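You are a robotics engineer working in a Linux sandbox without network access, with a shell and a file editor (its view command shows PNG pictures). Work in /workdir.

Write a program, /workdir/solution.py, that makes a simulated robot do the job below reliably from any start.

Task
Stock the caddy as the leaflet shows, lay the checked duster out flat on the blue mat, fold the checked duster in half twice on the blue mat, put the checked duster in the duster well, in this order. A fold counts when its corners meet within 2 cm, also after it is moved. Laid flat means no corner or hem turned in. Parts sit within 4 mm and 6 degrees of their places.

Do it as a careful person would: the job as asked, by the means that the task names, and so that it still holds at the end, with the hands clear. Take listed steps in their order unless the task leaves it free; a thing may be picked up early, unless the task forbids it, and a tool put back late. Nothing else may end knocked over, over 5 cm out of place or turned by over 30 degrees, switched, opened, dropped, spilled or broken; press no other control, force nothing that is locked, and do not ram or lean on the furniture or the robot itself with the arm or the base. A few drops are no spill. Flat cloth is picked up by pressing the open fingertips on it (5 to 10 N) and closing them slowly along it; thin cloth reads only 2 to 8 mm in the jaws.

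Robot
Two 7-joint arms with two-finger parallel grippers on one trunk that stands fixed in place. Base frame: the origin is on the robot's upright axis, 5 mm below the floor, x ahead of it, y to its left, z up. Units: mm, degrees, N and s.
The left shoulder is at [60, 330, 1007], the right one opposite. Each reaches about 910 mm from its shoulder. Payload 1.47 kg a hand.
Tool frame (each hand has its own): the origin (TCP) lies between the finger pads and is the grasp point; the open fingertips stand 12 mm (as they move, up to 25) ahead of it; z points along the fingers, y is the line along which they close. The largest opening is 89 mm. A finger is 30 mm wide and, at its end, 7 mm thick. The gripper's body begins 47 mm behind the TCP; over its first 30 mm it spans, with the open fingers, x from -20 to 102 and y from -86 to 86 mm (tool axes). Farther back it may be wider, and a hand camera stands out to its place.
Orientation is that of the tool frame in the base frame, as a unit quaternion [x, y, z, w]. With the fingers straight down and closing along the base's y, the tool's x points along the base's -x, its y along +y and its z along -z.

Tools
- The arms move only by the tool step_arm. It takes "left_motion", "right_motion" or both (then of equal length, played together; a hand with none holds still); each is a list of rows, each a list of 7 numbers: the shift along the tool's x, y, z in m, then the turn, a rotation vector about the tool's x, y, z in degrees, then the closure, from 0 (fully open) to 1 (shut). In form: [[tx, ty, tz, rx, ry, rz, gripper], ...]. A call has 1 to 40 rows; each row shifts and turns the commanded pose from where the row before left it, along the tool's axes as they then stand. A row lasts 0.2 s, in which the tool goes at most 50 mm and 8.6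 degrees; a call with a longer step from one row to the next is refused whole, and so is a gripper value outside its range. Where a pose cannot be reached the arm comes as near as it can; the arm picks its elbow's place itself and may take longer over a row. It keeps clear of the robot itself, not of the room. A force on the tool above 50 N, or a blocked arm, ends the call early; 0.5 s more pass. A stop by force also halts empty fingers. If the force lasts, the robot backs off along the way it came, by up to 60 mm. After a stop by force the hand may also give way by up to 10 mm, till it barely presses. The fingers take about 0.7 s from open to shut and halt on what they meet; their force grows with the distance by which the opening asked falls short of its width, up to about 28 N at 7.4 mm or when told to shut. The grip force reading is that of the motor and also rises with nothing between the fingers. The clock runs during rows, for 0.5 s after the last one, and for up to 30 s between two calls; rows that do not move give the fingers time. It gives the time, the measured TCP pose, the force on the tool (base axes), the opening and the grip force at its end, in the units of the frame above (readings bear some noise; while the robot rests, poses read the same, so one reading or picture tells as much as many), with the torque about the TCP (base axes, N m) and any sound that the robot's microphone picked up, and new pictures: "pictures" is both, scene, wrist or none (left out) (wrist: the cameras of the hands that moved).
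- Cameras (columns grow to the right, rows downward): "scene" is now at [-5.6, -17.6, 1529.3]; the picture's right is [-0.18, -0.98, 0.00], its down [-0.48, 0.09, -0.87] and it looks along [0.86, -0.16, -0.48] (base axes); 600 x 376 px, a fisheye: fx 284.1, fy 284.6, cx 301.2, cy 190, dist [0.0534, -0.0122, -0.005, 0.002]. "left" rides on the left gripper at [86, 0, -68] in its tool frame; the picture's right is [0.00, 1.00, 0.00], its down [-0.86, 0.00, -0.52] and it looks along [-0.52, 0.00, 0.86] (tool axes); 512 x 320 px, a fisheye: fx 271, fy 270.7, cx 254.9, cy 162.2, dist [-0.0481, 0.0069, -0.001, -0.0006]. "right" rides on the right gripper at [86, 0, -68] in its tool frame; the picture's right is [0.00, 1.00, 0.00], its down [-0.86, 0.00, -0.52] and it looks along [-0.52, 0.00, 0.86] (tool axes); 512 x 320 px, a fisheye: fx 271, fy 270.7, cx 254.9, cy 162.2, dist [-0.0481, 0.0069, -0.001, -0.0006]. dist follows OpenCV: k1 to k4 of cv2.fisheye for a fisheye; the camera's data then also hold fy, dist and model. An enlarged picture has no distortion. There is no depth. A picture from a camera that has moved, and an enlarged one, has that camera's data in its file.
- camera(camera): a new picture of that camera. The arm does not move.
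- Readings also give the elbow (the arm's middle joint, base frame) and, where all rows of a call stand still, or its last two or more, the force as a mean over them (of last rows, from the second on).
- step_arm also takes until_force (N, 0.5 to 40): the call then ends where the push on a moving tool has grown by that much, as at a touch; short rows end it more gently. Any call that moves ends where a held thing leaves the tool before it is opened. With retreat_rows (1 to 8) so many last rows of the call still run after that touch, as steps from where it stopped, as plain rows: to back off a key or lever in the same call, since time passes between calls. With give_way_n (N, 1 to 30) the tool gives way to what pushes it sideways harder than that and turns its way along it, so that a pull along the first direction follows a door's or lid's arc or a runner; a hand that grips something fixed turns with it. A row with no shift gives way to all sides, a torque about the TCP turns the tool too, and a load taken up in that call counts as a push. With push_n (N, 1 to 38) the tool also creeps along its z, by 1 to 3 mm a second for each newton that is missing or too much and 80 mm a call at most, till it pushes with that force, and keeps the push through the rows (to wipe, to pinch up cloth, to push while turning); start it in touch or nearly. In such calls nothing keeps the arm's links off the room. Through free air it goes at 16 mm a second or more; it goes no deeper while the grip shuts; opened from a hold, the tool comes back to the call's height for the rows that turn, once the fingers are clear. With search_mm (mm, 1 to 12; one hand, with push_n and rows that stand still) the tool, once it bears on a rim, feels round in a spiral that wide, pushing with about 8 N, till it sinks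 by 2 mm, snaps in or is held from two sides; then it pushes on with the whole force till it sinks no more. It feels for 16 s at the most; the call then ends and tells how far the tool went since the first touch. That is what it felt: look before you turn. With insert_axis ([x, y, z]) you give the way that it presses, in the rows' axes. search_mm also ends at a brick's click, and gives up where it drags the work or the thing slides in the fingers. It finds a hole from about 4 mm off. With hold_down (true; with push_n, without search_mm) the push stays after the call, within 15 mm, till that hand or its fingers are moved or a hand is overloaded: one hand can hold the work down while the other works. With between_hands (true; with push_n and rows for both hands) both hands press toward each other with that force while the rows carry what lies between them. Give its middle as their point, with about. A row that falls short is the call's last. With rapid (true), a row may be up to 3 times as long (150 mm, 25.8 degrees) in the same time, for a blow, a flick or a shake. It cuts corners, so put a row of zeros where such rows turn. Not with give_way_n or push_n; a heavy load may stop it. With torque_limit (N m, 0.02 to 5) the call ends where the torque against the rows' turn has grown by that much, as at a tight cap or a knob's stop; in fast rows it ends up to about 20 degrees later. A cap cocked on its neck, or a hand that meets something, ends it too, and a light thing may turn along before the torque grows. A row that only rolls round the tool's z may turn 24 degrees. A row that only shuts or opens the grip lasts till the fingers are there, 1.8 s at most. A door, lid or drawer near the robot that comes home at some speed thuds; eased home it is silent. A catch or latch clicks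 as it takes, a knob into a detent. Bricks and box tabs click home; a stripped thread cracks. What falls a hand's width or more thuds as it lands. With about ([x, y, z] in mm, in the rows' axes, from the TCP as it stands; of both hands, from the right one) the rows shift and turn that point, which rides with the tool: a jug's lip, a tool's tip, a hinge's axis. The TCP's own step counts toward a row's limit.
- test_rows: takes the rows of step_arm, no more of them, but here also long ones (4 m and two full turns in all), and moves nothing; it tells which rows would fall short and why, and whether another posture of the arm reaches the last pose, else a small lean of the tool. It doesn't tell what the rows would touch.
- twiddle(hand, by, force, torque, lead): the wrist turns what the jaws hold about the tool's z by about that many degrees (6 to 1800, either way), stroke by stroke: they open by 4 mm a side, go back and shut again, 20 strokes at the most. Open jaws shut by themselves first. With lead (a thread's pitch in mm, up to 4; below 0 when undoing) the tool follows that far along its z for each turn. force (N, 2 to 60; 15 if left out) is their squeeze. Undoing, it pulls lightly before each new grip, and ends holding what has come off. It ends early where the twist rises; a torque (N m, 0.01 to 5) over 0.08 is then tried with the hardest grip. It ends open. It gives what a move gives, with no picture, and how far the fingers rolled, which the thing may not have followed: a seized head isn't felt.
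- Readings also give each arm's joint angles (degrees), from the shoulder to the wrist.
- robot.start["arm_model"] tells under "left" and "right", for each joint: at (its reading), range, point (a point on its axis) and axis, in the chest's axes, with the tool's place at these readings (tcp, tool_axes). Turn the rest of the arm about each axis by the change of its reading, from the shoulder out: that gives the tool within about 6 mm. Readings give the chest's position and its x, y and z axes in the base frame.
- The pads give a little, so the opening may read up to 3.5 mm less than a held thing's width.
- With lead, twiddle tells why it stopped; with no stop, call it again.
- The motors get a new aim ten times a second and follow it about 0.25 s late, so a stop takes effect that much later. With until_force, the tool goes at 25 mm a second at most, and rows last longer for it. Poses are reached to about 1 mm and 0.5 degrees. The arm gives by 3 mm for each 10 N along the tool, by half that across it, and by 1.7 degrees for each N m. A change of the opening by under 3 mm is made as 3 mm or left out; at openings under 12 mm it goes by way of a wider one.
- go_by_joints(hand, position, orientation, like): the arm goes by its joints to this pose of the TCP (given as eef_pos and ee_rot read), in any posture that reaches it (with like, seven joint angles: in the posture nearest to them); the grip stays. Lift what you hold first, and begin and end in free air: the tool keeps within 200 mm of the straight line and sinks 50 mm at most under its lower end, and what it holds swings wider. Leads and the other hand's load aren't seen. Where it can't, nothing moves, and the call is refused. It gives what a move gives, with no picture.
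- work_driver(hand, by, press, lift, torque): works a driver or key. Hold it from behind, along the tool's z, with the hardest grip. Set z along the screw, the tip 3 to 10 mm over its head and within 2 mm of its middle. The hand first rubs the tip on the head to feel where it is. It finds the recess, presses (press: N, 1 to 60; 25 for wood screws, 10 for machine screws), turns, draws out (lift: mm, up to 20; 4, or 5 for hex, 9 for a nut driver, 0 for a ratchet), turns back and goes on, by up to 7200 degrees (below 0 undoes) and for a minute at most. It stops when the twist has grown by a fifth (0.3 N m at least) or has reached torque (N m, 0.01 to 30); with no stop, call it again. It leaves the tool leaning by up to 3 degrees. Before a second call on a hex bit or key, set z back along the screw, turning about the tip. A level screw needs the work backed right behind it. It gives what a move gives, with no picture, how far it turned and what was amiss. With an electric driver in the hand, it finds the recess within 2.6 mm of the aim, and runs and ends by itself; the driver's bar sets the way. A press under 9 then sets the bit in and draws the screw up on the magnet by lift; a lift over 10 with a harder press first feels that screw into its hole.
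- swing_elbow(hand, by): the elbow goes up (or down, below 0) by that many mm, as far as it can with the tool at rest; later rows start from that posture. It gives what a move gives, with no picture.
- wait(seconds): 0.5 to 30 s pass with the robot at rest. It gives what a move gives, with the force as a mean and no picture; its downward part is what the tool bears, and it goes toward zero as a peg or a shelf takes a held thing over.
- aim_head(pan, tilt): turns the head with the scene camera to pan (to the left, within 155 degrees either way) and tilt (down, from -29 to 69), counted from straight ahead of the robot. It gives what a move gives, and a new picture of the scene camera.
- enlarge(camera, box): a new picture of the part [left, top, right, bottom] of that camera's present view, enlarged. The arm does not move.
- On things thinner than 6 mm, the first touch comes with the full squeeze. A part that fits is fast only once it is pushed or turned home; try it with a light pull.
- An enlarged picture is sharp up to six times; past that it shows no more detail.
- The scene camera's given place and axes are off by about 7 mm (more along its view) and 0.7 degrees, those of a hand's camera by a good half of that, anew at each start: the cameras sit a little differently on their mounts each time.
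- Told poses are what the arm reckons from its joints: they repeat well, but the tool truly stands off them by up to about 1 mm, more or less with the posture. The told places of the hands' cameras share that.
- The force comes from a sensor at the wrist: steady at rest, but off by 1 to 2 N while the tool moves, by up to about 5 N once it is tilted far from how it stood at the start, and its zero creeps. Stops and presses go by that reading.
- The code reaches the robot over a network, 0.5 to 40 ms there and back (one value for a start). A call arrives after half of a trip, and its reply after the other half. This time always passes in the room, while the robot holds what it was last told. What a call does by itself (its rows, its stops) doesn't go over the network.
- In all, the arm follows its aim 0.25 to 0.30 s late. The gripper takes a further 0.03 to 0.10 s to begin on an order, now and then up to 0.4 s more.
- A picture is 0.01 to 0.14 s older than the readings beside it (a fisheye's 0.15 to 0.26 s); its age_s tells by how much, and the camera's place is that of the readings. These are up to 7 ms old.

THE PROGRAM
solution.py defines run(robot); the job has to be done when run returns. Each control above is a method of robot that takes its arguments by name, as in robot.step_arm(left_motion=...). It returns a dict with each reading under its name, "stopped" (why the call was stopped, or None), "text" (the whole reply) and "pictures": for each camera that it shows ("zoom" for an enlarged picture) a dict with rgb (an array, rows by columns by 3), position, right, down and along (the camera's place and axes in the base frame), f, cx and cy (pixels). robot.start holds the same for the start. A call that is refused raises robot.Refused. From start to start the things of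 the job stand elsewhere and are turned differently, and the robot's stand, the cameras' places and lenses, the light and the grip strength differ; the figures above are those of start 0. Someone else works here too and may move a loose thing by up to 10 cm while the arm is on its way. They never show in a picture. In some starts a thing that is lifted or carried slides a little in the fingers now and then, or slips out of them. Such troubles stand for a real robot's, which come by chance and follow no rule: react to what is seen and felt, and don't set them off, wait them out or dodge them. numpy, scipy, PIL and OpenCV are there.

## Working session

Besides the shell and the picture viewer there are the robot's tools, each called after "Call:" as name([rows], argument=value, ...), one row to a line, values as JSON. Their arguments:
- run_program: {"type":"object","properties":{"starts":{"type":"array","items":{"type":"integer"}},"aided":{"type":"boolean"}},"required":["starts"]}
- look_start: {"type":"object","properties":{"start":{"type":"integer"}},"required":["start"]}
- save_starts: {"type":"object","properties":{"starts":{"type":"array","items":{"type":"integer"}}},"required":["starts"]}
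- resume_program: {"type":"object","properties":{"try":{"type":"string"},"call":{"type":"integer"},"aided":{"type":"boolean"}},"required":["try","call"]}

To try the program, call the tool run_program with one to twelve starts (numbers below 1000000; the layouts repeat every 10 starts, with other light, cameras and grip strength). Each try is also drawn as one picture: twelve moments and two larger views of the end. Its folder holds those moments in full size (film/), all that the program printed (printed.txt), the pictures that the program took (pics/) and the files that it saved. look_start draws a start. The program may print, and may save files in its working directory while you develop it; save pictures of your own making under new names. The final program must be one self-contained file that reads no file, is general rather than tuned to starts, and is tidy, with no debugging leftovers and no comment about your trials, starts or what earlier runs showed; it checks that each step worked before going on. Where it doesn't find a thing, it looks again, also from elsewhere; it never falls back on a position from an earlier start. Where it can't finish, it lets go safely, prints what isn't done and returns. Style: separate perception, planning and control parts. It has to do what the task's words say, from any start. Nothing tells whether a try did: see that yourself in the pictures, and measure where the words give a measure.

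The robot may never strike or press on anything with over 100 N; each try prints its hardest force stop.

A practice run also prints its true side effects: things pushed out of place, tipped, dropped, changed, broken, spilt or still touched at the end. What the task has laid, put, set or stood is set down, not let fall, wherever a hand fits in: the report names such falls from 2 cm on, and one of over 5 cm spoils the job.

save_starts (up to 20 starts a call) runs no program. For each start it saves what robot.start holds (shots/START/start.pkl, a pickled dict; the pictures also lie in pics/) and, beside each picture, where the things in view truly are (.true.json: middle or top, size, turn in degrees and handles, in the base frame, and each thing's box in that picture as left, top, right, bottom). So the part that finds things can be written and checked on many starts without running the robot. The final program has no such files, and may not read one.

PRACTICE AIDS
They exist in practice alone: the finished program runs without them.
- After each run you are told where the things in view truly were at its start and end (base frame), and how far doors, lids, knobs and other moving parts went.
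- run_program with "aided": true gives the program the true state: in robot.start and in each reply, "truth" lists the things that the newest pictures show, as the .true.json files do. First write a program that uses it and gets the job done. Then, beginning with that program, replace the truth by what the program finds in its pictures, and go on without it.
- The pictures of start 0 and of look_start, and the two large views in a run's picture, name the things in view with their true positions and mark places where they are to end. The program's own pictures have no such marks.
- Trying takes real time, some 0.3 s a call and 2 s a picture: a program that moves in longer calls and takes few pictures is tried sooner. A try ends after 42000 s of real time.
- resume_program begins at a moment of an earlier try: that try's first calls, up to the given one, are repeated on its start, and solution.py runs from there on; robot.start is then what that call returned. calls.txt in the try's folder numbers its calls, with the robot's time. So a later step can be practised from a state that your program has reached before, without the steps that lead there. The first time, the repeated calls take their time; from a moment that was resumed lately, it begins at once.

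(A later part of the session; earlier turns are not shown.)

```bash
cd /workdir; cat src/p94_duster.py src/p96_run.py
```

```text
# ======================================================================================
# The job: the duster
# ======================================================================================

TIP_DEPTH, DEEP_DEPTH, SHARP_CORNER, SPREADING_ROUNDS = 19, 28, 17, 20


class ClothHandler:
    """Looks at the duster, pinches it and lets it go."""

    def __init__(self, site):
        self.site, self.arms, self.mat = site, site.arms, site.mat
        self.ahead, self.left = site.mat.R[:, 0], site.mat.R[:, 1]
        sheet = self.look()
        self.warmth, foot = sheet.warmth, leaflet_foot(sheet.view, self.mat)
        self.relief = site.relief([box.placed(self.mat) for box in leaflet_boxes(foot)])
        # Where its far left corner is to lie (in the mat's frame): as nearly between the arms as the mat allows.
        self.far_hem = min(115, foot - 40)
        self.left_hem = float(np.clip(100 - self.mat.p[1], 100, 215))
        DEV["D"] = self; log("foot", foot, self.far_hem, self.left_hem)  # DEV

    def outline_in(self, view, near=None):
        """The duster on the mat; near the table's front edge, with what juts out over it."""
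        if near is not None and self.mat.local(near)[0] < TABLE_EDGE + 30:
            return Silhouette(view, self.mat * Pose([TABLE_EDGE + 35, -4, 0]), (90, MAT_SIZE[1] / 2 + 10), 0.25, 0.5, near)
        return Silhouette(view, self.mat * Pose([-6, -4, 0]), MAT_SIZE / 2 + [7, 10], near=near)

    def look(self, hands=HANDS):
        """The duster on the mat, seen from the head with these hands out of the way."""
        self.arms.park({hand: CLEAR_OF_MAT[hand] for hand in hands})
        DEV["tag"] = "s"  # DEV
        sheet = self.outline_in(self.site.cameras.look("scene", self.mat.p, 300))
        log_cloth(self, sheet)  # DEV
        return sheet

    def refind(self, view, tip, reach):
        found = self.outline_in(view, tip.p + 8 * tip.inward).refind(tip, reach)
        if found is None:
            raise Trouble("the duster has been moved")
        return found

    def approach(self, paths):
        """Moves these hands, while a hand that has nothing to do goes out of their way."""
        idle = {hand: CLEAR_OF_MAT[hand] for hand in HANDS if not self.arms.holds(hand)
                and norm(self.arms.pose(hand).p - CLEAR_OF_MAT[hand].p) > 10}
        self.arms.travel({**idle, **paths}, settle=3)

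    def view_from_above(self, hand, point, radius):
        self.arms.closure[hand] = 0.0
        self.approach({hand: peek_pose(hand, point)})
        DEV["tag"] = "peek"  # DEV
        return self.site.cameras.look(hand, point, radius)

    def peek(self, tip):
        """Finds a tip with the nearer hand's camera from straight above, where its height does not matter."""
        hand = min(HANDS, key=lambda side: abs(norm(tip.p - SHOULDERS[side]) - 650))
        return self.refind(self.view_from_above(hand, tip.p, 100), tip, 35)

    def hover(self, pinches):
        for hand, pinch in pinches.items():
            self.arms.closure[hand] = closure_for(pinch.opening)
        self.approach({hand: pinch.pose.shifted(160 * UP) for hand, pinch in pinches.items()})
        self.arms.move({hand: pinch.pose.shifted(PINCH_HOVER * UP) for hand, pinch in pinches.items()}, settle=3)

    def set_down(self, pinches):
        arms = self.arms
        for hand, pinch in pinches.items():
            arms.closure[hand] = closure_for(pinch.opening)
        arms.move({hand: [pinch.pose.shifted(rise * UP - pinch.shift) for rise in (35, 9)]
                   for hand, pinch in pinches.items()}, speed=90)
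        for hand in pinches:
            arms.touch(hand, arms.pose(hand).shifted(-25 * UP), 3, speed=12)

    def stroke(self, pinches, force, opening):
        """Sets the fingertips down and moves them along the cloth to this opening."""
        arms = self.arms
        self.set_down(pinches)
        arms.press_and_grip({hand: pinch.shift for hand, pinch in pinches.items()}, force, opening)
        forces = [arms.force(hand) for hand in pinches]  # DEV
        arms.firm_up(pinches)
        arms.lift(pinches, 14, 60)
        log("gather" if opening == 0 else "smooth", DEV["n"], [(h, self.mat.local(p.point)[:2], tool_coordinates(h, p.pose)[3:].round(), p.opening, arms.opening(h)) for h, p in pinches.items()], forces)  # DEV

    def gather(self, pinches):
        self.stroke(pinches, 7, 0)

    def take(self, pinches, reach=35):
        """Pinches tips one after the other, each where the hand's camera finds it."""
        self.hover(pinches)
        for hand, pinch in pinches.items():
            for deeper in (0, 4, 9, 16):
                DEV["tag"] = "hover"  # DEV
                view = self.site.cameras.look(hand, pinch.tip.p, 65 + reach)
                aimed = pinch.aimed_at(self.refind(view, pinch.tip, reach), deeper)
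                self.gather({hand: aimed})
                if self.arms.opening(hand) > DOUBLED_CLOTH:
                    break
                self.arms.move({hand: aimed.pose.shifted(6 * UP)}, speed=60)
                self.arms.grip({hand: aimed.opening})
                self.arms.move({hand: pinch.pose.shifted(PINCH_HOVER * UP)}, speed=120, settle=3)
            else:
                raise Trouble("the duster could not be pinched")

    def rise(self, hands):
        self.arms.lift(hands, 30, 60)
        self.arms.lift(hands, 170, 200)

    def release(self, hands):
        self.arms.grip(dict.fromkeys(hands, RELEASE_OPENING))
        self.arms.play(self.arms.rows_along({hand: [self.arms.pose(hand) * Pose(-32 * UP)] for hand in hands}, 50))
        self.arms.lift(hands, 150, 200)

    def lay_down(self, paths, speed):
        """Follows the paths, lets go at their ends and rises."""
        self.arms.move(paths, speed=speed, loaded=True)
        log_truth(self, "down")  # DEV
        self.release(paths)

    def carry(self, pinches, paths, least_opening):
        """Pinches the cloth and lays it down along the paths."""
        self.hover(pinches)
        self.stroke(pinches, 5, 0)
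        record(self, "pinched", pinches)  # DEV
        if min(map(self.arms.opening, pinches)) < least_opening:
            raise Trouble("the fingers did not catch the duster")
        self.lay_down(paths, 90)

    def shove(self, points, motions, opening):
        """Presses open fingers on the cloth at these points, from left to right, and slides it through the motions."""
        crews = [[hand] for hand in HANDS] if len(points) == 2 else [HANDS]
        presses = choose([[press for hand in crew for press in shoving_options(hand, point, self.left, opening, motions, self.relief)]
                          for crew, point in zip(crews, points)])
        self.hover(presses)
        self.set_down(presses)
        self.arms.wipe({hand: [motion * self.arms.pose(hand) for motion in motions] for hand in presses}, 3)
        log("slid", [(h, p.tilt, self.arms.force(h)) for h, p in presses.items()])  # DEV
        self.rise(presses)
        return self.look()

    def let_go(self):
        """Frees the hands: they back away from the table's edge, or trail what they hold onto the mat, and rise."""
        arms = self.arms
        arms.aims.clear()
        for hand in HANDS:
            if np.all(self.mat.local(arms.pose(hand).p)[::2] < (TABLE_EDGE, 50)):
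                arms.grip({hand: max(arms.opening(hand), 30)})
                arms.play(arms.rows_along({hand: [arms.pose(hand).shifted(-40 * self.ahead)]}, 50))
        self.raise_empty_hands()
        for _ in range(3):
            paths = {hand: plan_putting_back(hand, arms.pose(hand), self.mat) for hand in HANDS if arms.holds(hand)}
            if paths and not arms.play(arms.rows_along(paths, 100)):
                self.release(paths)
        arms.grip(dict.fromkeys(HANDS, 30))
        self.raise_empty_hands()

    def raise_empty_hands(self):
        arms = self.arms
        arms.lift([hand for hand in HANDS if not arms.holds(hand) and arms.pose(hand).p[2] < self.mat.p[2] + 180], 170, 120)


class Spreader(ClothHandler):
    """Turns the heap into a flat square."""

    def spread(self, loose_side=180):
        """Lays the duster out until it lies flat and true. A heap is first taken at loose_side."""
        setbacks = refusals = 0
        for attempt in range(SPREADING_ROUNDS):
            corners = None
            try:
                sheet = self.fetch()
                if sheet.lies_open():
                    sheet, corners = self.smooth_corners(sheet)
                    if corners and self.suits_folding(sheet, corners, refusals):
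                        record(self, "FLAT", corners); log("FLAT")  # DEV
                        return sheet
                    refusals += 1
                rank = setbacks // 2 + (refusals % 3 == 0 and bool(corners))
                pinches, yaws = self.take_hem(sheet, corners, rank) or self.draw_out(sheet, loose_side)
                self.lay_out(pinches, yaws, self.stretch(pinches, yaws))
                setbacks = 0
            except Trouble:
                setbacks += 1
                log("TROUBLE", traceback.format_exc().splitlines()[-1])  # DEV
                self.let_go()
                if setbacks == 7:
                    raise
            loose_side = 180 + 70 * np.sin(2 * attempt + 1)
        raise Trouble("the duster does not lie flat")

    def fetch(self):
        """Gives the duster on the mat, after bringing it back from the table's edge, the well or the way to it."""
        for _ in range(3):
            sheet = self.look()
            if sheet.share > 0.12 and self.mat.local(sheet.middle)[1] < 190:
                depths = self.mat.local(sheet.outline)[:, 0]
                if np.sum(depths < TABLE_EDGE + 5) > 100 and depths.max() < self.far_hem - 25:
                    return self.shove(sheet.inner_points()[:1], [Pose(45 * self.ahead)], 80)
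                return sheet
            self.arms.park(PARKED)
            frame = self.site.caddy * Pose([-30, -110, 5])
            sheet = Silhouette(self.site.cameras.look("scene", frame.p, 300), frame, (190, 220), 0.72 * self.warmth)
            self.carry(*plan_fetching(sheet.inner_points(), self.relief), 0.5)
        raise Trouble("the duster does not come back onto the mat")

    def smooth_corners(self, sheet):
        """Measures the corners closely and smooths blunt ones; gives the sheet and, if all of them show, the corners."""
        for tolerances in ((8, -np.inf, -np.inf, 8), (14,) * 4, (np.inf,) * 4):
            sheet = sheet if self.lies_square(sheet) else self.straighten(sheet)
            try:
                corners = [self.peek(corner) for corner in sheet.corners]
            except Trouble:
                return sheet, None
            log("peek", DEV["n"], [(self.mat.local(t.p)[:2].round(), round(t.bluntness)) for t in corners]); DEV["quad"] = sheet; record(self, "PEEK", corners)  # DEV
            blunt = [corner for corner, tolerance in zip(corners, tolerances) if corner.bluntness > tolerance]
            if not blunt:
                return sheet, corners
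            for corner in blunt:
                self.smooth(corner)
                self.pat(self.peek(corner))
            sheet = self.look()

    def smooth(self, corner):
        """Strokes a corner outward with opening fingers, if a hand can get there."""
        start = corner.p + 30 * corner.inward
        options = [option for hand in HANDS for option in smoothing_options(hand, start, -corner.inward, self.relief)]
        if options:
            strokes = choose([options])
            self.hover(strokes)
            self.stroke(strokes, 5, SMOOTHING_SPAN)
            self.arms.lift(strokes, 150, 200)

    def pat(self, corner):
        """Pushes a tip that stands up outward and presses it down, if a hand can get there."""
        options = [option for hand in HANDS for option in patting_options(hand, corner, self.relief)]
        if options:
            (hand, pat), = choose([options]).items()
            self.hover({hand: pat})
            path = [pat.pose.shifted(rise * UP - back * pat.shift) for rise, back in ((35, 1), (9, 1), (8, 0))]
            self.arms.move({hand: path}, speed=60)
            self.arms.press([hand], 6)
            self.arms.lift([hand], 150, 200)

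    def lies_square(self, sheet):
        """Whether an open cloth lies wholly on the mat, and along its sides."""
        return np.all(np.abs(self.mat.local(sheet.outline)[:, :2]) < MAT_SIZE / 2) and abs(sheet.skew()) < 12

    def straighten(self, sheet):
        goal = self.mat([self.far_hem - DUSTER_SIZE / 2 + 6, self.left_hem - DUSTER_SIZE / 2, 0])
        lead = sheet.middle + 70 * unit(goal - sheet.middle)
        return self.shove([lead], [displacement(sheet.middle, goal, -sheet.skew())], 80)

    def suits_folding(self, sheet, corners, leniency):
        log("misfit", fold_misfit(sheet.quad()), fold_misfit(np.array([c.apex for c in corners])), self.lies_square(sheet))  # DEV
        return (max(corner.bluntness for corner in corners) <= SHARP_CORNER + leniency / 2 and self.lies_square(sheet)
                and fold_misfit(sheet.quad()) < 10 + 2 * leniency)

    def draw_out(self, sheet, side):
        """Lifts the heap by its tip on this side and trails it across the mat; the left hand takes the trailing end."""
        pinches = choose([tip_options("right", sheet.extreme(toward(side)), DEEP_DEPTH, self.relief)])
        stations = [(pinches["right"].point + 180 * UP, pinches["right"].yaw),
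                    *((self.mat([-60, y, z]), -30) for y, z in ((190, 390), (165, 340), (20, 150), (-60, 85)))]
        path = plan_route(pinches, {"right": stations}, self.relief)["right"]
        self.take(pinches, reach=60)
        self.arms.move({"right": path[:2]}, speed=180, settle=4)
        self.arms.move({"right": path[2:]}, speed=140)
        tail = self.look(["left"]).extreme(self.left)
        left = choose([tip_options("left", tail, DEEP_DEPTH, self.relief), [Option("right", path[-1], 0)]],
                      rises=(0, PINCH_HOVER, 160))["left"]
        self.take({"left": left}, reach=60)
        return {"left": left, **pinches}, {"left": -45, "right": 45}

    def take_hem(self, sheet, corners, rank):
        """Pinches the two tips that most likely are the ends of a hem, or the pair of this rank after them, if any.

        Gives the pinches and how each is to be turned. Once all corners show, the blunter ones are taken.
        """
        if sheet.share < 0.42:
            return None
        if corners:
            pairs = [((a.bluntness + b.bluntness) / 30, (a, b)) for a, b in zip(corners, corners[1:] + corners[:1])]
        else:
            pairs = [(sheet.hem_likeness(a, b), (a, b)) for a, b in itertools.combinations(sheet.tips(), 2)
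                     if norm(a.p - b.p) > 130]
        plans = []
        for merit, pair in sorted(pairs, key=lambda scored: -scored[0])[:5]:
            for tips in (dict(zip(HANDS, pair)), dict(zip(HANDS, pair[::-1]))):
                line = unit(tips["left"].p - tips["right"].p)
                face = np.sign(np.cross(line, sheet.middle - tips["right"].p)[2])
                goals = {hand: Tip(self.mat([self.far_hem, y, 0]), face * unit(-self.ahead + side * self.left))
                         for hand, y, side in (("left", self.left_hem, -1), ("right", self.left_hem - DUSTER_SIZE, 1))}
                if line @ self.left > -0.3:
                    with contextlib.suppress(Trouble):
                        pinches = choose([tip_options(hand, tip, TIP_DEPTH if tip.trueness > 0.55 else DEEP_DEPTH,
                                                      self.relief, goals[hand]) for hand, tip in tips.items()],
                                         rises=(0, -PINCH_HOVER))
                        cost = sum(pinch.cost for pinch in pinches.values()) / 500 - 0.1 * line @ self.left
                        plans.append((merit - cost, pinches, goals))
                        log("   pair", [(self.mat.local(t.p)[:2].round(), t.trueness) for t in tips.values()], merit, cost)  # DEV
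        if len(plans) <= rank:
            return None
        _, pinches, goals = sorted(plans, key=lambda plan: -plan[0])[rank]
        self.take(pinches, reach=50)
        return pinches, {hand: pinches[hand].yaw_for(goal.inward, goal.p) for hand, goal in goals.items()}

    def stretch(self, pinches, yaws):
        """Lifts the cloth and draws the hands apart until it is taut; gives the width between them."""
        held = {hand: self.arms.pose(hand)(pinch.pose.local(pinch.point)) for hand, pinch in pinches.items()}
        slack = np.clip(norm(held["left"] - held["right"]), 130, 215)
        stations = {}
        for hand, y in (("left", 185), ("right", 185 - slack)):
            low, high = at_height(held[hand], self.mat.p[2] + 110), self.mat([-80, y, 310])
            yaw = tool_coordinates(hand, self.arms.pose(hand))[3]
            stations[hand] = [(low + share * (high - low), yaw + share * (yaws[hand] - yaw)) for share in (0.1, 0.5, 1)]
        paths = plan_route(pinches, stations, self.relief)
        self.arms.move(paths, speed=160, loaded=True)
        self.arms.touch("right", paths["right"][-1].shifted((slack - 420) * self.left), 2.5)
        width = norm(self.arms.pose("left")([0, 0, 25]) - self.arms.pose("right")([0, 0, 25]))
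        log("width", width, self.arms.force("right"), [self.arms.opening(h) for h in HANDS])  # DEV
        if min(map(self.arms.opening, HANDS)) < 1:
            raise Trouble("the duster slipped out of the fingers")
        return width

    def lay_out(self, pinches, yaws, width):
        """Lets the cloth hang in front of the table and draws it over the edge onto the mat."""
        inset = norm(pinches["left"].point - pinches["left"].tip.p) / np.sqrt(2)
        end = self.far_hem - inset - np.interp(width, (285, 335), (0, 45))
        left = min(max(self.left_hem - inset, width - 205), 195)
        stations = {hand: [(self.mat([x, left + offset, z]), yaws[hand])
                           for x, z in ((-250, 295), (-250, 200), (-150, 90), (end - 40, 22), (end, 4))]
                    for hand, offset in (("left", 0), ("right", 4 - width))}
        self.lay_down(plan_route(pinches, stations, self.relief), 140)


class Folder(Spreader):
    """Folds the duster: takes its near hem over the table's edge, turns it over and lays that hem on the other one."""

    def turn_left(self, sheet, width):
        """Slides cloth of this width to the mat's front with a quarter turn, during which it stays on the mat."""
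        quad, goal = sheet.quad(), self.mat([width / 2 - 180, np.clip(-self.mat.p[1], 0, 95), 0])
        middle, spin, room = quad.mean(0), 90 - sheet.skew(), MAT_SIZE / 2 + 5 - norm(quad[2] - quad[0]) / 2
        pivot = self.mat([*np.clip(self.mat.local(goal)[:2], -room, room), 0])
        stations = ((pivot, spin / 20), (pivot, spin / 2), (pivot, spin * 0.9), (goal, spin))
        return self.shove([middle], [displacement(middle, *station) for station in stations], 80)

    def push_over_edge(self, sheet, layers):
        """Slides the cloth until its near corners jut out over the table's edge; gives the head's view and its corners."""
        right, left = self.peek(sheet.corners[0]).p, self.peek(sheet.corners[3]).p
        middle, along = (right + left) / 2, unit(left - right)
        goal = self.mat([TABLE_EDGE - OVERHANGS[layers], min(self.mat.local(middle)[1], 170 - norm(left - right) / 2), 0])
        motion, inward = displacement(middle, goal, heading(self.left) - heading(along)), np.cross(along, UP)
        if layers == 1:
            slid = self.shove([left + 60 * inward - 50 * along, right + 60 * inward + 50 * along], [motion], 60)
        else:
            slid = self.shove([middle + 75 * inward], [motion], 80)
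        DEV["F"] = dict(K0=self.mat.local(true_corners()), n0=DEV["n"], rigid=self.mat.local(motion(np.array([left, right])))) if DEV["truth"] else {}  # DEV
        return slid.view, [self.peek(Tip(motion(corner.p), motion.R @ corner.inward)) for corner in sheet.corners]

    def scoop(self, hand, corner, layers):
        """Raises the lower finger under a jutting corner and shuts the upper one on it; gives the fingertips' place."""
        arms = self.arms
        grip = vec(SCOOP_X, self.mat.local(corner.p)[1] - OUTWARD[hand] * SCOOP_DEPTHS[layers], 0)
        path = functools.partial(side_paths, self.relief, {hand: grip})
        arms.closure[hand] = closure_for(SCOOP_OPENING)
        self.approach(path([(-10, 30, 170, 0)], SCOOP_OPENING))
        for _ in range(2):
            arms.move(path(SCOOPING, SCOOP_OPENING), speed=70, settle=0)
            joints(self, "low"); wrists(self, "under", hands=[hand])  # DEV
            arms.move(path(RAISING, SCOOP_OPENING), speed=30, settle=1)
            wrists(self, "scooped", hands=[hand])  # DEV
            arms.move_and_grip(path([(0, 3, 2, 0)], 36), 36, 30)
            arms.move_and_grip(path([(0, 0, 3, 0)]), 0, 12)
            arms.firm_up([hand])
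            wrists(self, "shut", hands=[hand]); DEV["F"]["op"] = [arms.opening(h) for h in HANDS]  # DEV
            if -0.4 < arms.opening(hand) - LAYER * layers < 2.5:
                return grip
            arms.move_and_grip(path([(-3, 5, 0, 0)], 36), 36, 30)
            arms.move_and_grip(path([(-32, 45, 20, 0)], SCOOP_OPENING), SCOOP_OPENING, 50)
        raise Trouble("the fingers did not catch the hem")

    def take_corners(self, sheet, layers, hands):
        """Grips the near corners by their faces; gives the head's view and the corners from before, and the grips."""
        for _ in range(3):
            if not sheet.has_layers(layers):
                break
            try:
                view, corners = self.push_over_edge(sheet, layers)
                return view, corners, {hand: self.scoop(hand, corners[k], layers) for hand, k in zip(hands, (3, 0))}
            except Trouble:
                log("TROUBLE", traceback.format_exc().splitlines()[-1])  # DEV
                self.let_go()
                sheet = self.fetch()
        raise Trouble("the duster's corners could not be taken")

    def fold(self, sheet, layers):
        """Folds the near half of the cloth onto the far half."""
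        arms, mat, relief = self.arms, self.mat, self.relief
        before, (right, far_right, far_left, left), grips = self.take_corners(sheet, layers, HANDS)
        held, free = mat.local([left.apex, right.apex]), mat.local([far_left.apex, far_right.apex])
        arms.move(side_paths(relief, grips, PULLING), speed=80, loaded=True)
        joints(self, "pulled"); DEV["tag"] = "pulled"  # DEV
        after = self.site.cameras.look("scene", mat.p, 300)
        pulled = mat.local([follow_corner(corner, before, after, mat.R @ PULLED) for corner in (far_left, far_right)])
        pull = displacement(free.mean(0), pulled.mean(0) + CREEPS[layers], heading(pulled[0] - pulled[1]) - heading(free[0] - free[1]))
        motion = pull * best_fold(held, free, (1, 1) if layers == 1 else (1, 0.2))
        places = {hand: motion(grip) for hand, grip in grips.items()}
        DEV["F"].update(tips=[mat.local(arms.pose(h)([0, 0, 25])) for h in HANDS], held=held, free=free, pulled=pulled, grips=grips, places=places, aimed=motion(held), K1=mat.local(true_corners()), n1=DEV["n"]) if DEV["truth"] else None  # DEV
        arms.move(plan_turning_over(relief, grips, places), speed=75, loaded=True)
        wrists(self, "down"); joints(self, "down"); log_truth(self, "down"); DEV["F"].update(K2=mat.local(true_corners()), tips2=[mat.local(arms.pose(h)([0, 0, 25])) for h in HANDS]) if DEV["truth"] else None  # DEV
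        if min(map(arms.opening, HANDS)) < 0.7:
            raise Trouble("the duster slipped out of the fingers")
        arms.move_and_grip(side_paths(relief, places, WITHDRAWING[:1], SIDE_RELEASE), SIDE_RELEASE, 20)
        arms.move(side_paths(relief, places, WITHDRAWING[1:2], SIDE_RELEASE), speed=60, settle=0)
        arms.move(side_paths(relief, places, WITHDRAWING[2:], SIDE_RELEASE), settle=0)
        return self.look()

    def press_crease(self, sheet):
        """Presses both ends of the near side down, so that no loop stands there."""
        right, _, _, left = sheet.quad()
        along = unit(left - right)
        presses = choose([pinch_options(hand, end - OUTWARD[hand] * 48 * along + 10 * np.cross(along, UP), along, 60, self.relief)
                          for hand, end in zip(HANDS, (left, right))])
        self.hover(presses)
        self.arms.move({hand: press.pose.shifted(22 * UP) for hand, press in presses.items()}, speed=90)
        self.arms.press(HANDS, 6, rows=16)
        self.rise(HANDS)
        return self.look()

    def corners_meet(self, square):
        """Whether no corner juts out of the stack, and the fingertips feel all its layers within 2 cm of its point."""
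        corner, heights = self.peek(square.corners[3]), []
        self.arms.closure["left"] = 1.0
        self.approach({"left": probing_pose("left", corner, 45).shifted(60 * UP)})
        for depth in (45, 17):
            pose = probing_pose("left", corner, depth)
            self.arms.move({"left": [pose.shifted(rise * UP) for rise in (35, 12)]}, speed=90, settle=1)
            self.arms.press(["left"], 5)
            heights.append(self.arms.pose("left").p[2])
            self.arms.lift(["left"], 30, 60)
        self.arms.lift(["left"], 150, 200)
        DEV["probes"] = heights; DEV["v1"] = self.mat.local(corner.p); log("CHECK", heights[1] - heights[0], round(corner.bluntness), round(corner.lopsidedness))  # DEV
        return max(corner.bluntness, abs(corner.lopsidedness)) < 13 and heights[1] > heights[0] - LAYER / 2

    def fold_twice(self, sheet):
        """Leaves a square with the duster's four corners at the near left."""
        strip = self.fold(sheet, 1)
        record(self, "F1", strip)  # DEV
        if not strip.has_layers(2):
            raise Trouble("the first fold went wrong")
        strip = self.turn_left(self.press_crease(strip), DUSTER_SIZE)
        record(self, "TURNED", strip)  # DEV
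        square = self.fold(strip, 2)
        record(self, "F2", square)  # DEV
        if not (square.has_layers(4) and self.corners_meet(self.turn_left(square, DUSTER_SIZE / 2))):
            raise Trouble("the duster's corners do not meet")
        return self.look()


class Stower(Folder):
    """Stows the folded duster."""

    def stow(self, square):
        """Takes the four corners together over the table's edge, and trails the cloth behind them into the well."""
        record(self, "PROBED", square)  # DEV
        grips = self.take_corners(square, 4, ["left"])[2]
        self.arms.move(side_paths(self.relief, grips, [(5, 0, 35, 0)]), speed=70, settle=0)
        self.lay_down(plan_stowing(self.arms.pose("left"), self.site.caddy, self.relief), 80)
        square = Silhouette(self.view_from_above("left", self.site.caddy.p, 150), self.site.caddy, (WELL_SIZE / 2,) * 2)
        record(self, "WELL", square)  # DEV
        if not square.has_layers(4):
            raise Trouble("the duster does not lie folded in the well")


# ======================================================================================
# The job: all of it
# ======================================================================================

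STEPS = ("stocking the caddy", "laying the duster out flat", "folding it twice", "putting it in the well")
DUSTER_TRIES = 4


class Job:
    """Takes the steps in their order, and keeps the list of those that are not done."""

    def __init__(self, robot):
        self.site, self.to_do, self.handler = Site(robot), STEPS, None
        DEV["site"] = self.site  # DEV

    def work(self):
        self.site.survey()
        self.stock_caddy()
        log("STOCKED")  # DEV
        self.tidy_duster()
        # The parts are looked over once more, as the duster has passed close by them.
        self.to_do = STEPS[:1]
        self.stock_caddy()

    def stock_caddy(self):
        stocker = self.handler = Stocker(self.site)
        stocker.stock()
        if stocker.missing():
            raise Trouble("not in place: " + ", ".join(part.name for part in stocker.missing()))

    def tidy_duster(self):
        """Whatever goes wrong with the duster, it is laid out anew."""
        duster = self.handler = Stower(self.site)
        for attempt in range(DUSTER_TRIES):
            try:
                self.to_do = STEPS[1:]
                sheet = duster.spread(-45 if attempt else 180)
                self.to_do = STEPS[2:]
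                square = duster.fold_twice(sheet)
                self.to_do = STEPS[3:]
                return duster.stow(square)
            except Trouble:
                log("TROUBLE!", traceback.format_exc().splitlines()[-1])  # DEV
                if attempt == DUSTER_TRIES - 1:
                    raise
                duster.let_go()

    def clear_hands(self, after_mishap):
        if after_mishap and self.handler:
            self.handler.let_go()
        self.site.arms.closure.update(dict.fromkeys(HANDS, 0.0))
        self.site.arms.park(PARKED)


def run(robot):
    job, mishap = Job(robot), False
    try:
        job.work()
    except Exception as trouble:
        log(traceback.format_exc())  # DEV
        mishap = True
        print(f"Not done: {', '.join(job.to_do)} ({trouble}).")
    with contextlib.suppress(Trouble, robot.Refused):
        job.clear_hands(mishap)
```

```bash
cd /workdir; cat src/p6_plan.py src/p2_models.py; cat mk.sh; head -c 1200 tmp/site.py; cat src/dev.py; cat exp/f5.py
```

```text
# ======================================================================================
# Planning: what the arms can reach
# ======================================================================================

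SHOULDERS = {"left": vec(60, 330, 1007), "right": vec(60, -330, 1007)}
FINGERS_DOWN = np.diag([1.0, -1.0, -1.0])


def leaning(lean):
    """The turn that leans downward fingers toward the level vector lean, by its length."""
    return turn([lean[1], -lean[0], 0])


def tool_pose(p, yaw=0.0, lean=(0, 0)):
    """A tool pose whose camera side points along yaw."""
    return Pose(p, leaning(lean) @ turn_z(yaw) @ FINGERS_DOWN)


def azimuth(hand, point):
    return heading(point - SHOULDERS[hand])


def tool_coordinates(hand, pose, roll=0.0):
    """Position, yaw and lean of a tool pose, with the yaw that needs the wrist's roll nearest to roll."""
    along = pose.R[:, 2]
    lean = np.degrees(np.arccos(np.clip(-along[2], -1, 1))) * unit(along[:2])
    middle = azimuth(hand, pose.p) + roll
    return np.r_[pose.p, middle + wrap(heading(leaning(-lean) @ pose.R[:, 0]) - middle), lean]


def wrist_roll(hand, pose):
    return tool_coordinates(hand, pose)[3] - azimuth(hand, pose.p)


def wrist_place(hand, pose):
    along = pose.R[:, 2]
    flange = pose.p - 247 * along
    inward = SHOULDERS[hand] - flange
    return flange + 76 * unit(inward - (inward @ along) * along)


def spare_reach(hand, pose):
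    """How much farther the arm could stretch at this tool pose; negative if it is out of reach."""
    return 640 - float(norm(wrist_place(hand, pose) - SHOULDERS[hand]))


def wrist_bend(hand, pose):
    """The angle from the tool up to the forearm; where it passes zero, the wrist flips over."""
    arm = wrist_place(hand, pose) - SHOULDERS[hand]
    span = norm(arm)
    forearm = np.arcsin(arm[2] / span) - np.arccos(min((351 ** 2 + span ** 2 - 298 ** 2) / (2 * 351 * span), 1))
    return float(np.degrees(forearm - np.arctan2(pose.R[2, 2], pose.R[:2, 2] @ unit(arm[:2])))) - 13


def reachable(hand, pose):
    return spare_reach(hand, pose) >= 0 and wrist_bend(hand, pose) >= 8 and abs(wrist_roll(hand, pose)) <= 145


def within_reach(hand, pose):
    """The pose, leaned away from the shoulder by as little as brings it within reach."""
    for lean in range(0, 80, 2):
        leaned = Pose(pose.p, leaning(lean * toward(azimuth(hand, pose.p))) @ pose.R)
        if spare_reach(hand, leaned) >= 0:
            break
    return leaned


PARKED = {"left": tool_pose([540, 600, 1100]), "right": tool_pose([540, -590, 1100])}
PARKED_JOINTS = [-30, 15, 0, 80, 0, 85, -30]
CLEAR_OF_MAT = {"left": tool_pose([600, 400, 1080]), "right": PARKED["right"]}


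class Relief:
    """The heights of the things on the table, as a map with a margin round each of them."""
    CORNER, CELL, SHAPE = vec(200, -800), 2.0, (520, 900)

    def __init__(self, mat, boxes, margin=4):
        self.mat, self.level = mat, mat.p[2]
        self.heights = np.full(self.SHAPE, self.level, np.float32)
        for corners in sorted((box.corners() for box in boxes), key=lambda c: c[:, 2].max()):
            cells = 16 * (corners[:, :2] - self.CORNER)[:, ::-1] / self.CELL
            cv2.fillConvexPoly(self.heights, cv2.convexHull(cells.astype(np.int32)), corners[:, 2].max(), shift=4)
        across = 2 * int(margin / self.CELL) + 1
        self.heights = cv2.dilate(self.heights, cv2.getStructuringElement(cv2.MORPH_ELLIPSE, (across, across)))

    def bears(self, points):
        """Which points lie between the table's front edge, just before the mat, and the end of the arms' reach."""
        return np.abs(self.mat.local(points)[..., 0] - 35) < MAT_SIZE[0] / 2 + 75

    def clearance(self, points):
        cells = np.clip(np.rint((points[..., :2] - self.CORNER) / self.CELL), 0, np.subtract(self.SHAPE, 1)).astype(int)
        return (points[..., 2] - self.heights[cells[..., 0], cells[..., 1]]).min(-1)

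    def under_hand(self, pose, opening):
        """How far the hand could sink from this pose before it touches something."""
        return self.clearance(pose(hand_points(round(opening))))


@dataclass
class Option:
    """A pose that a hand could take, and how much speaks against it."""
    hand: str
    pose: Pose
    cost: float

    def balls(self):
        """The hand and the arm as balls (x, y, z, radius)."""
        wrist, shoulder = wrist_place(self.hand, self.pose), SHOULDERS[self.hand]
        elbow = (wrist + shoulder) / 2 + UP * np.sqrt(max(325 ** 2 - norm(wrist - shoulder) ** 2 / 4, 0))
        return np.vstack([np.column_stack([self.pose(HAND_BALLS[:, :3]), HAND_BALLS[:, 3]]),
                          np.insert(np.linspace([wrist, shoulder], elbow, 6).reshape(-1, 3), 3, ARM_RADIUS, axis=1)])


def arm_gap(a, b, rise=0):
    """The least distance between two arms, with the first raised by rise."""
    return float((norm(a.balls[:, None, :3] + rise * UP - b.balls[:, :3]) - a.balls[:, None, 3] - b.balls[:, 3]).min())


def choose(options, rises=(0,)):
    """The cheapest choice of one option for each hand in which the arms keep clear of each other."""
    for choice in sorted(itertools.product(*options), key=lambda c: sum(option.cost for option in c)):
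        if len(choice) == 1 or all(arm_gap(*choice, rise) > 20 for rise in rises):
            return {option.hand: option for option in choice}
    raise Trouble("the hands cannot get there")


def moving_order(starts, paths):
    """Whether the hands best follow their paths together or one after the other, as groups of hands."""
    def room(order):
        stands, gaps = {hand: [Option(hand, starts[hand], 0)] for hand in HANDS}, []
        for group in order:
            for hand in group:
                knots = [tool_coordinates(hand, within_reach(hand, pose)) for pose in (starts[hand], *paths[hand])]
                stands[hand] = [Option(hand, tool_pose(c[:3], c[3], c[4:]), 0)
                                for a, b in zip(knots, knots[1:]) for c in np.linspace(a, b, 9)[1:]]
            gaps += [arm_gap(*(s[min(k, len(s) - 1)] for s in stands.values())) for k in range(len(stands[group[0]]))]
            stands = {hand: s[-1:] for hand, s in stands.items()}
        return np.minimum(np.array(gaps) - 70, 0).min()

    return max([[list(paths)], *([[hand] for hand in order] for order in itertools.permutations(paths))], key=room)

# Colours after white balance: hue, its spread, least and most saturation.
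COLOURS = {
    "green": (150, 48, 0.10, 1.2),
    "mat": (215, 32, 0.28, 1.2),
    "blue": (210, 26, 0.24, 1.2),
    "pink": (342, 33, 0.14, 0.66),
    "yellow": (53, 17, 0.48, 1.2),
    "white": (0, 360, -1.0, 0.24),
    "red": (0, 21, 0.55, 1.2),
    "wood": (28, 16, 0.26, 0.78),
}
MOUNT_DEVIATION = (5, 5, 5, 0.6, 0.6, 0.6)
QUARTER_TURNS = Rotation.create_group("O").as_matrix().round()

# The caddy's frame lies in the middle of the duster well's floor, x away from the robot, y to the sockets.
SOCKETS = {"blue": (76, 214.5), "pink": (24, 214.5), "yellow": (-28, 214.5), "white": (-80, 214.5)}
TRAY, BORE = (45.3, 137.2), (-68, 137.2)
WELL_SIZE, WELL_HEIGHT, SOCKET_HEIGHT, TRAY_HEIGHT, BORE_HEIGHT = 212, 29.6, 23.3, 12, 30
BOARD_LEVEL, TABLE_LEVEL = -5, -16
CADDY = [Box.spanning((-111, 111), (-111, 253), (BOARD_LEVEL, 0), "green"),
         *walls(BORE, (17.5, 17.5), 9, BORE_HEIGHT, "green"),
         *walls((0, 0), (WELL_SIZE, WELL_SIZE), 5, WELL_HEIGHT, "green"),
         *walls(TRAY, (113.5, 39.5), 3.5, TRAY_HEIGHT, "green"),
         *(wall for colour, at in SOCKETS.items() for wall in walls(at, (26.2, 60.2), 3.6, SOCKET_HEIGHT, colour))]
CADDY_RIMS = [Rim((0, 0, WELL_HEIGHT), (222, 222), "green"), Rim((*BORE, BORE_HEIGHT), (35.5, 35.5), "bright"),
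              *(Rim((*at, SOCKET_HEIGHT), size, "bright", sign) for at in SOCKETS.values()
                for size, sign in (((33.4, 67.4), 1), ((26.2, 60.2), -1)))]
# The mat's frame lies in its middle; it lies square with the table's front edge.
MAT_SIZE, TABLE_EDGE = vec(380, 480), -205
CADDY_MODEL = Model(CADDY, {"green": 1, "blue": 2, "pink": 2, "yellow": 2}, CADDY_RIMS)
# The mat's far end is left out, because the leaflet may stand on it.
MAT_MODEL = Model([Box.spanning((-190, 100), (-240, 240), (-0.1, 0), "mat"), Box.spanning((100, 125), (-260, 260), (-0.1, 0))],
                  {"mat": 1}, [Rim((0, 0, 0), MAT_SIZE, "mat", leeway=0, sides=Rim.sides[:3])])
# The board under the caddy, with the chalk holder's stand and the cleats that the cartons come between.
STAND = (-20, -155)
BOARD = [Box.spanning((-218, 122), (-179, 321), (TABLE_LEVEL, BOARD_LEVEL)),
         *(wall.placed(Pose(BOARD_LEVEL * UP)) for wall in walls(STAND, (18, 18), 9, 24, "")),
         *(Box(Pose([x, y, -1]), vec(7, 34, 8)) for x in (-189, -156) for y in (15, 103, 191, 279))]


@dataclass(eq=False)
class Part:
    """A box-shaped part. Its frame lies in its middle with z up; mark is its dark label or felt.

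    Where the fingers have no room beside its seat, it slides down the last bit inside the seat's walls.
    The jaws hold it with an opening that falls short of its width by squeeze.
    """
    name: str
    colour: str
    size: np.ndarray
    place: tuple
    mouth: float
    mark: Box = None
    rounding: float = 0.0
    slide: float = 0.0
    squeeze: float = 9.0
    spins, floor = (0, 180), 0.0

    def box(self, pose):
        return Box(pose, self.size)

    def seat(self, caddy):
        return caddy * Pose([*self.place, self.floor + self.size[2] / 2])

    def usual_poses(self, caddy):
        """Where it is worth looking first, because walls hide much of the part there."""
        return [self.seat(caddy)]

    def is_seated(self, pose, caddy):
        offset = self.seat(caddy).inverse() * pose
        return norm(offset.p) < 3.5 and min(angle_between(offset.R, turn_z(spin)) for spin in self.spins) < 5

    def height(self, R):
        return float(np.abs(R[2]) @ self.size)

    def edges(self):
        return Box(Pose(), self.size - self.rounding).edge_points(4)

    def marked_edges(self):
        return [np.vstack(both) for both in zip(self.edges, self.mark.edge_points(4))]

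    def faces(self):
        return Box(Pose(), self.size).face_points(4)

    def contour(self, eye, marked=False):
        """Points and directions of the edges that face the eye, with or without the mark's, in the part's frame."""
        points, directions = self.marked_edges if marked else self.edges
        seen = Box(Pose(), self.size - self.rounding).hit(eye, unit(points - eye)) > norm(points - eye) - 0.3
        return points[seen], directions[seen]

    def skin(self, eye):
        """Points on the faces that turn to the eye, their apparent areas, and a number for each face."""
        points, normals = self.faces
        weights = np.sum(unit(eye - points) * normals, -1)
        return [column[weights > 0.12] for column in (points, weights, normals @ (1, 2, 3))]

    def lookalikes(self, pose):
        """The poses in which the part fills the same space."""
        return [pose * Pose(R=R) for R in QUARTER_TURNS if np.allclose(np.abs(R) @ self.size, self.size)]

    def ways_to_lie(self):
        """One turn for each shape that it can show at rest, with its length along x unless it stands."""
        shapes = {tuple(np.abs(R) @ self.size): R for R in QUARTER_TURNS}
        return [R for (x, y, _), R in shapes.items() if x >= y]


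class Rod(Part):
    """The chalk holder: a round red body with a white stick of chalk at its upper end."""
    spins, floor = tuple(range(0, 360, 15)), 2.0
    profile = ((-52, 27, 38, 38.1, 52), (8, 8, 6.2, 4.9, 4.9))

    def contour(self, eye, marked=False):
        side = unit(np.cross(eye, UP))
        away = np.cross(side, UP) * np.sign(eye[2])
        heights = np.r_[np.arange(-48, 36, 4.0), 43, 46, 49]
        radii = np.interp(heights, *self.profile)
        points = [np.outer(heights, UP) + s * np.outer(radii, side) for s in (-1, 1)]
        directions = [np.tile(UP, (2 * len(heights), 1))]
        arc = np.radians(np.linspace(-55, 55, 7))
        for height, radius in ((51.5, 4.6), (37.3, -5), (-51.5, -7.7)):
            points.append(height * UP + radius * (np.outer(np.cos(arc), away) + np.outer(np.sin(arc), side)))
            directions.append(np.outer(np.cos(arc), side) - np.outer(np.sin(arc), away))
        return np.vstack(points), np.vstack(directions)

    def skin(self, eye):
        points = np.vstack([8 * toward(heading(eye) + a) + np.outer(range(-48, 30, 4), UP) for a in (-35, 0, 35)])
        return points, np.ones(len(points)), np.ones(len(points))

    def usual_poses(self, caddy):
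        return [self.seat(caddy), caddy * Pose([*STAND, BOARD_LEVEL + self.size[2] / 2])]

    def is_seated(self, pose, caddy):
        return norm(pose.p - self.seat(caddy).p) < 4 and pose.R[2, 2] > np.cos(np.radians(6))

    def lookalikes(self, pose):
        return [pose]

    def ways_to_lie(self):
        return [turn([0, angle, 0]) for angle in (0, 90, -90)]


CARTON_LABEL = Box.spanning((-12, 12), (-24.3, 24.3), (12.1, 35.9))
# In the order of the leaflet's steps; within a step the farther place comes first.
PARTS = [*(Part(f"{colour} carton", colour, vec(24, 58, 85), at, SOCKET_HEIGHT, CARTON_LABEL, squeeze=5.0)
           for colour, at in SOCKETS.items()),
         Part("board rubber", "wood", vec(110, 36, 36), TRAY, TRAY_HEIGHT,
              Box.spanning((-54.5, 54.5), (-17.5, 17.5), (-17.8, -6)), rounding=1.0, slide=10.0),
         Rod("chalk holder", "red", vec(16, 16, 104), BORE, BORE_HEIGHT)]

# The side of the square duster as it lies loosely spread.
DUSTER_SIZE, CHECK_PITCH, CHECK_MARGIN = 285.0, 39.0, 25.0
MAX_OPENING = 89.0
CAMERA_PLACE = vec(86, 0, -68)


def leaflet_boxes(foot):
    """The room that the leaflet may take in the mat's frame, leaning back from x = foot."""
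    return [Box.spanning((foot + (z - 15) / 2, 450), (-260, 330), (0, z)) for z in range(15, 271, 15)]


def fingertip_lead(opening):
    """How far the fingertips stand ahead of the TCP."""
    return float(np.interp(opening, (0, 25, 45, 70, 89), (25, 24.5, 22.5, 18, 12)))


def hand_boxes(opening):
    """A hand's shape in its tool frame."""
    tip, gap, boxes = fingertip_lead(opening), opening / 2, []
    for s in (-1, 1):
        boxes += [Box.spanning((-15, 15), (s * gap, s * (gap + 11)), (tip - 38, tip), "finger"),
                  Box(Pose([0, s * (gap + 22), tip - 62], turn([35 * s, 0, 0])), vec(26, 16, 52), "finger"),
                  Box.spanning((-8, 8), (0, s * (gap + 42)), (tip - 95, tip - 77))]
    return boxes + [Box.spanning((-23, 23), (-50, 50), (-90, -45)), Box.spanning((-38, 38), (-48, 48), (-250, -90)),
                    Box.spanning((-56, -30), (-18, 18), (-117, -75)), Box.spanning((66, 107), (-18, 18), (-97, -57))]


@functools.lru_cache(maxsize=None)
def hand_points(opening):
    """Points all over a hand's surface in its tool frame, with some room round all but the fingers."""
    points = []
    for box in hand_boxes(opening):
        size, spacing = (box.size, 5) if box.kind == "finger" else (box.size + 10, 10)
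        grid = np.array(list(itertools.product(*(np.linspace(-1, 1, int(s / spacing) + 2) for s in size))))
        points.append(box.pose(grid[np.abs(grid).max(1) == 1] * size / 2))
    return np.vstack(points)


# A nearly shut hand as balls (x, y, z, radius) in its tool frame.
HAND_BALLS = np.array([(0, 0, 5, 24), (0, -25, -45, 32), (0, 25, -45, 32), (0, 0, -90, 48), (0, 0, -140, 48),
                       (0, 0, -195, 48), (0, 0, -247, 52), (-43, 0, -96, 26), (86, 0, -77, 28)], float)
ARM_RADIUS = 52.0
#!/bin/bash
# mk.sh LIB 'python line(s)': resume build
cd /workdir; cat > exp/g4.py <<F
def main(robot):
    site = resume_site(robot); site.parts = {p: p.seat(site.caddy) for p in PARTS}; D = Stower(site); A = D.arms; M = D.mat
    $2
run = guarded(main)
F
./build.sh tmp/site.py $1 exp/g4.py >/dev/null
def resume_site(robot):
    site = DEV["site"] = Site(robot); site.cameras.aim_head(8, 48); S = {(723.5333502561019, -257.1160504161676, 744.4059252321797): ([[746.9300753026122, 172.51597656997555, 760.401210789535], [[0.9997076455498306, -0.024178987348820506, 0.0], [0.024178987348820506, 0.9997076455498305, 0.0], [0.0, 0.0, 1.0]]], [[723.5333502561019, -257.1160504161676, 744.4059252321797], [[0.999654977714631, -0.02626643352952202, 0.0], [0.026266433529522012, 0.999654977714631, 0.0], [0.0, 0.0, 1.0]]], {'scene': [8.211293640048552, 0.8380070114392562, -4.979715812040693, 0.3823848037004288, -0.5820237088810322, -0.11617876532565181], 'left': [-0.9967731047364995, -5.030607989204515, 7.1758123416667265, 0.13126280570060722, -0.5321966731576565, -0.0022376323085645787], 'right': [-0.26196844538140696, 2.1226362337114466, -2.5623292284399635, -0.06356072782616423, 0.2575140149311677, -0.4572099329425835]}, {'scene': [0.971827507019043, 1.0415352582931519, 0.9765111207962036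], 'left': [0.9944767951965332, 1.0459669828414917, 0.9598819017410278], 'right': [1.0242109298706055, 1.034725546836853, 0.9416832327842712]}, '097_start90'), (672.1278631131977, -254.4076977858742, 731.71344

# ---------------- DEV ONLY ----------------
import pickle, builtins, time, traceback, os
np.set_printoptions(precision=1, suppress=True, linewidth=200)
DEV = dict(truth={}, time=0.0, calls=0, n=0, log=None, all=[])
def _f(a):
    if isinstance(a, (float, np.floating)): return f"{a:.2f}"
    if isinstance(a, Pose): return f"<{a.p} yaw {a.yaw:.1f} z {a.R[:,2].round(2).tolist()}>"
    if isinstance(a, (list, tuple)): return "[" + " ".join(_f(x) for x in a) + "]"
    if isinstance(a, dict): return "{" + " ".join(f"{k}:{_f(x)}" for k, x in a.items()) + "}"
    return str(a)
def log(*a):
    if DEV["log"] is None: return builtins.print(*map(_f, a)) if DEV.get("echo") else None
    builtins.print(f"c{DEV['calls']} t{DEV['time']:.0f}", *map(_f, a), file=DEV["log"], flush=True)
class Spy:
    def __init__(self, robot):
        self.robot, self.start, self.Refused = robot, robot.start, robot.Refused
        DEV["log"] = open("log.txt", "w"); self.note(robot.start)
    def note(self, r):
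        DEV["time"] = r.get("time", DEV["time"])
        if "left_elbow" in r:
            with open("states.pkl", "ab") as f: pickle.dump(dict(call=DEV["calls"], **{k: v for k, v in r.items() if k.startswith(("left_", "right_"))}), f)
        if r.get("pictures") and r.get("truth"):
            DEV["all"] = r["truth"]
            for t in r["truth"]: DEV["truth"][t["name"]] = t
    def __getattr__(self, name):
        def call(**kw):
            r = getattr(self.robot, name)(**kw); DEV["calls"] += 1; self.note(r); return r
        return call
def keep_view(name, picture, view, cams):
    DEV["n"] += 1; view.number = DEV["n"]
    site = DEV.get("site")
    fr = {k: (f.p, f.R) for k, f in (("caddy", site.caddy), ("mat", site.mat)) if f is not None} if site else {}
    pic = dict(picture); pic["rgb"] = cv2.imencode(".png", picture["rgb"])[1]
    pickle.dump(dict(name=name, picture=pic, mount=cams.mounts[name], mounts=cams.mounts, white=cams.whites[name], truth=DEV["all"], call=DEV["calls"], tag=DEV.get("tag"),
                     hands={h: (cams.arms.pose(h).p, cams.arms.pose(h).R, cams.arms.opening(h)) for h in HANDS}, **fr), open(f"v{DEV['n']:03d}.pkl", "wb"))
def true_frame(name):
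    t = DEV["truth"].get(name)
    return t and Pose(t["top"], turn_z(t["yaw"] + 90))
def off_truth(frame, name):
    t = true_frame(name)
    return None if t is None else np.r_[frame.p - t.p, wrap(frame.yaw - t.yaw)]
def true_corners():
    t = DEV["truth"].get("checked duster")
    return None if t is None else np.array(t["own_corners"])
def guarded(main):
    def run(robot):
        try: main(Spy(robot))
        except Exception as e:
            log(traceback.format_exc()); builtins.print("EXC", repr(e)[:200])
    return run
def cloth_truth(mat):
    t = DEV["truth"].get("checked duster")
    return "" if t is None else str(mat.local(true_corners()).round().astype(int).tolist()).replace(" ", "") + f" open {t['lies_open']} top {int(t['top_z'] - mat.p[2])}"
def log_cloth(D, sheet):
    log("LOOK", sheet.view.number, f"share {sheet.share:.2f}", sheet.sides().round().astype(int), f"rag {sheet.raggedness():.0f}", "|", cloth_truth(D.mat))
def log_truth(D, tag):
    if not DEV["truth"]: return
    DEV["tag"] = tag; v = D.site.cameras.look("scene", D.mat.p if norm(D.arms.pose("left").p - D.site.caddy.p) > 150 else D.site.caddy.p, 300)
    log("  ", tag, v.number, cloth_truth(D.mat))
def spread_of(tag):
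    K = true_corners(); d = norm(K[:, None] - K); M = DEV["site"].mat; L = M.local(K)
    if tag == "F1":
        o = np.argsort(L[:, 1]); log("RESULT F1", (L[o[0]] - L[o[1]]).round(), (L[o[2]] - L[o[3]]).round(), round(d[o[0], o[1]]), round(d[o[2], o[3]]))
    else: log("RESULT", tag, round(d.max()), str((L - at_height(L.mean(0), L[:, 2].min())).round().astype(int).tolist()).replace(" ", ""))
def part_error(part, pose, full=False):
    T = [t for t in DEV["all"] if t["name"].split()[-1] == part.name.split()[-1]]
    if pose is None or not T: return "-"
    t = min(T, key=lambda t: norm(pose.p - t["centre"])); tilt = np.degrees(np.arccos(np.clip(pose.R[2, 2], -1, 1)))
    if full: return f"{pose.p - t['centre']} yaw {wrap(pose.yaw - t['yaw'] + 90, 180):.1f} tilt {tilt:.0f}/{t['tilt']}"
    return f"{norm(pose.p - t['centre']):.1f}" + (f"(t{tilt:.0f}/{t['tilt']})" if abs(tilt - t["tilt"]) > 3 else "")
def record(D, tag, what):
    if not DEV["truth"]: return
    rec = dict(tag=tag, call=DEV["calls"], F=DEV.get("F"), V={k: DEV.get(k) for k in ("how", "v1", "v2")})
    if tag in ("pinched", "first"):
        log_truth(D, tag); rec.update(points={h: D.mat.local(p.point) for h, p in what.items()}, tilt={h: p.tilt for h, p in what.items()}, op={h: D.arms.opening(h) for h in what})
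    elif tag in ("FLAT", "PEEK"): rec.update(seen=D.mat.local([c.p for c in what]), blunt=[c.bluntness for c in what], quad=D.mat.local([c.p for c in DEV["quad"].corners]), qn=DEV["quad"].view.number)
    elif what is None: rec.update(at=D.mat.local(DEV["at"]))
    else: rec.update(seen=D.mat.local([c.p for c in what.corners]), share=what.share, rag=what.raggedness(), probes=DEV.get("probes"))
    K = D.mat.local(true_corners()); t = DEV["truth"]["checked duster"]; rec.update(K=K, n=DEV["n"], open=t["lies_open"], top=t["top_z"] - D.mat.p[2])
    d = norm(K[:, None] - K)
    if tag in ("F1", "TURNED", "F2", "READY", "WELL", "PROBED", "WPROBED"): log("RESULT", tag, np.sort(d, 1)[:, 1].max().round() if tag in ("F1", "TURNED") else d.max().round(), cloth_truth(D.mat) if tag == "WELL" else "")
    with open("rec.pkl", "ab") as f: pickle.dump(rec, f)
def joints(D, tag): log("J", tag, [np.round(D.arms.state[f"{h}_joint angles"]).astype(int).tolist() for h in HANDS])
def wrists(D, tag, r=60, hands=HANDS):
    DEV["tag"] = tag; v = [D.site.cameras.look(h, D.arms.pose(h)([0, 0, 25]), r).number for h in hands] if tag in DEV.get("shots", ()) else None
    log("  ", tag, v, cloth_truth(D.mat) if v else "", [D.mat.local(D.arms.pose(h)([0, 0, 25])) for h in HANDS], [D.arms.opening(h) for h in HANDS], [D.arms.force(h) for h in HANDS])
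_run = run
def main(robot):
    DEV["shots"] = ("shut",); _run(robot); log("DONE")
run = guarded(main)
```

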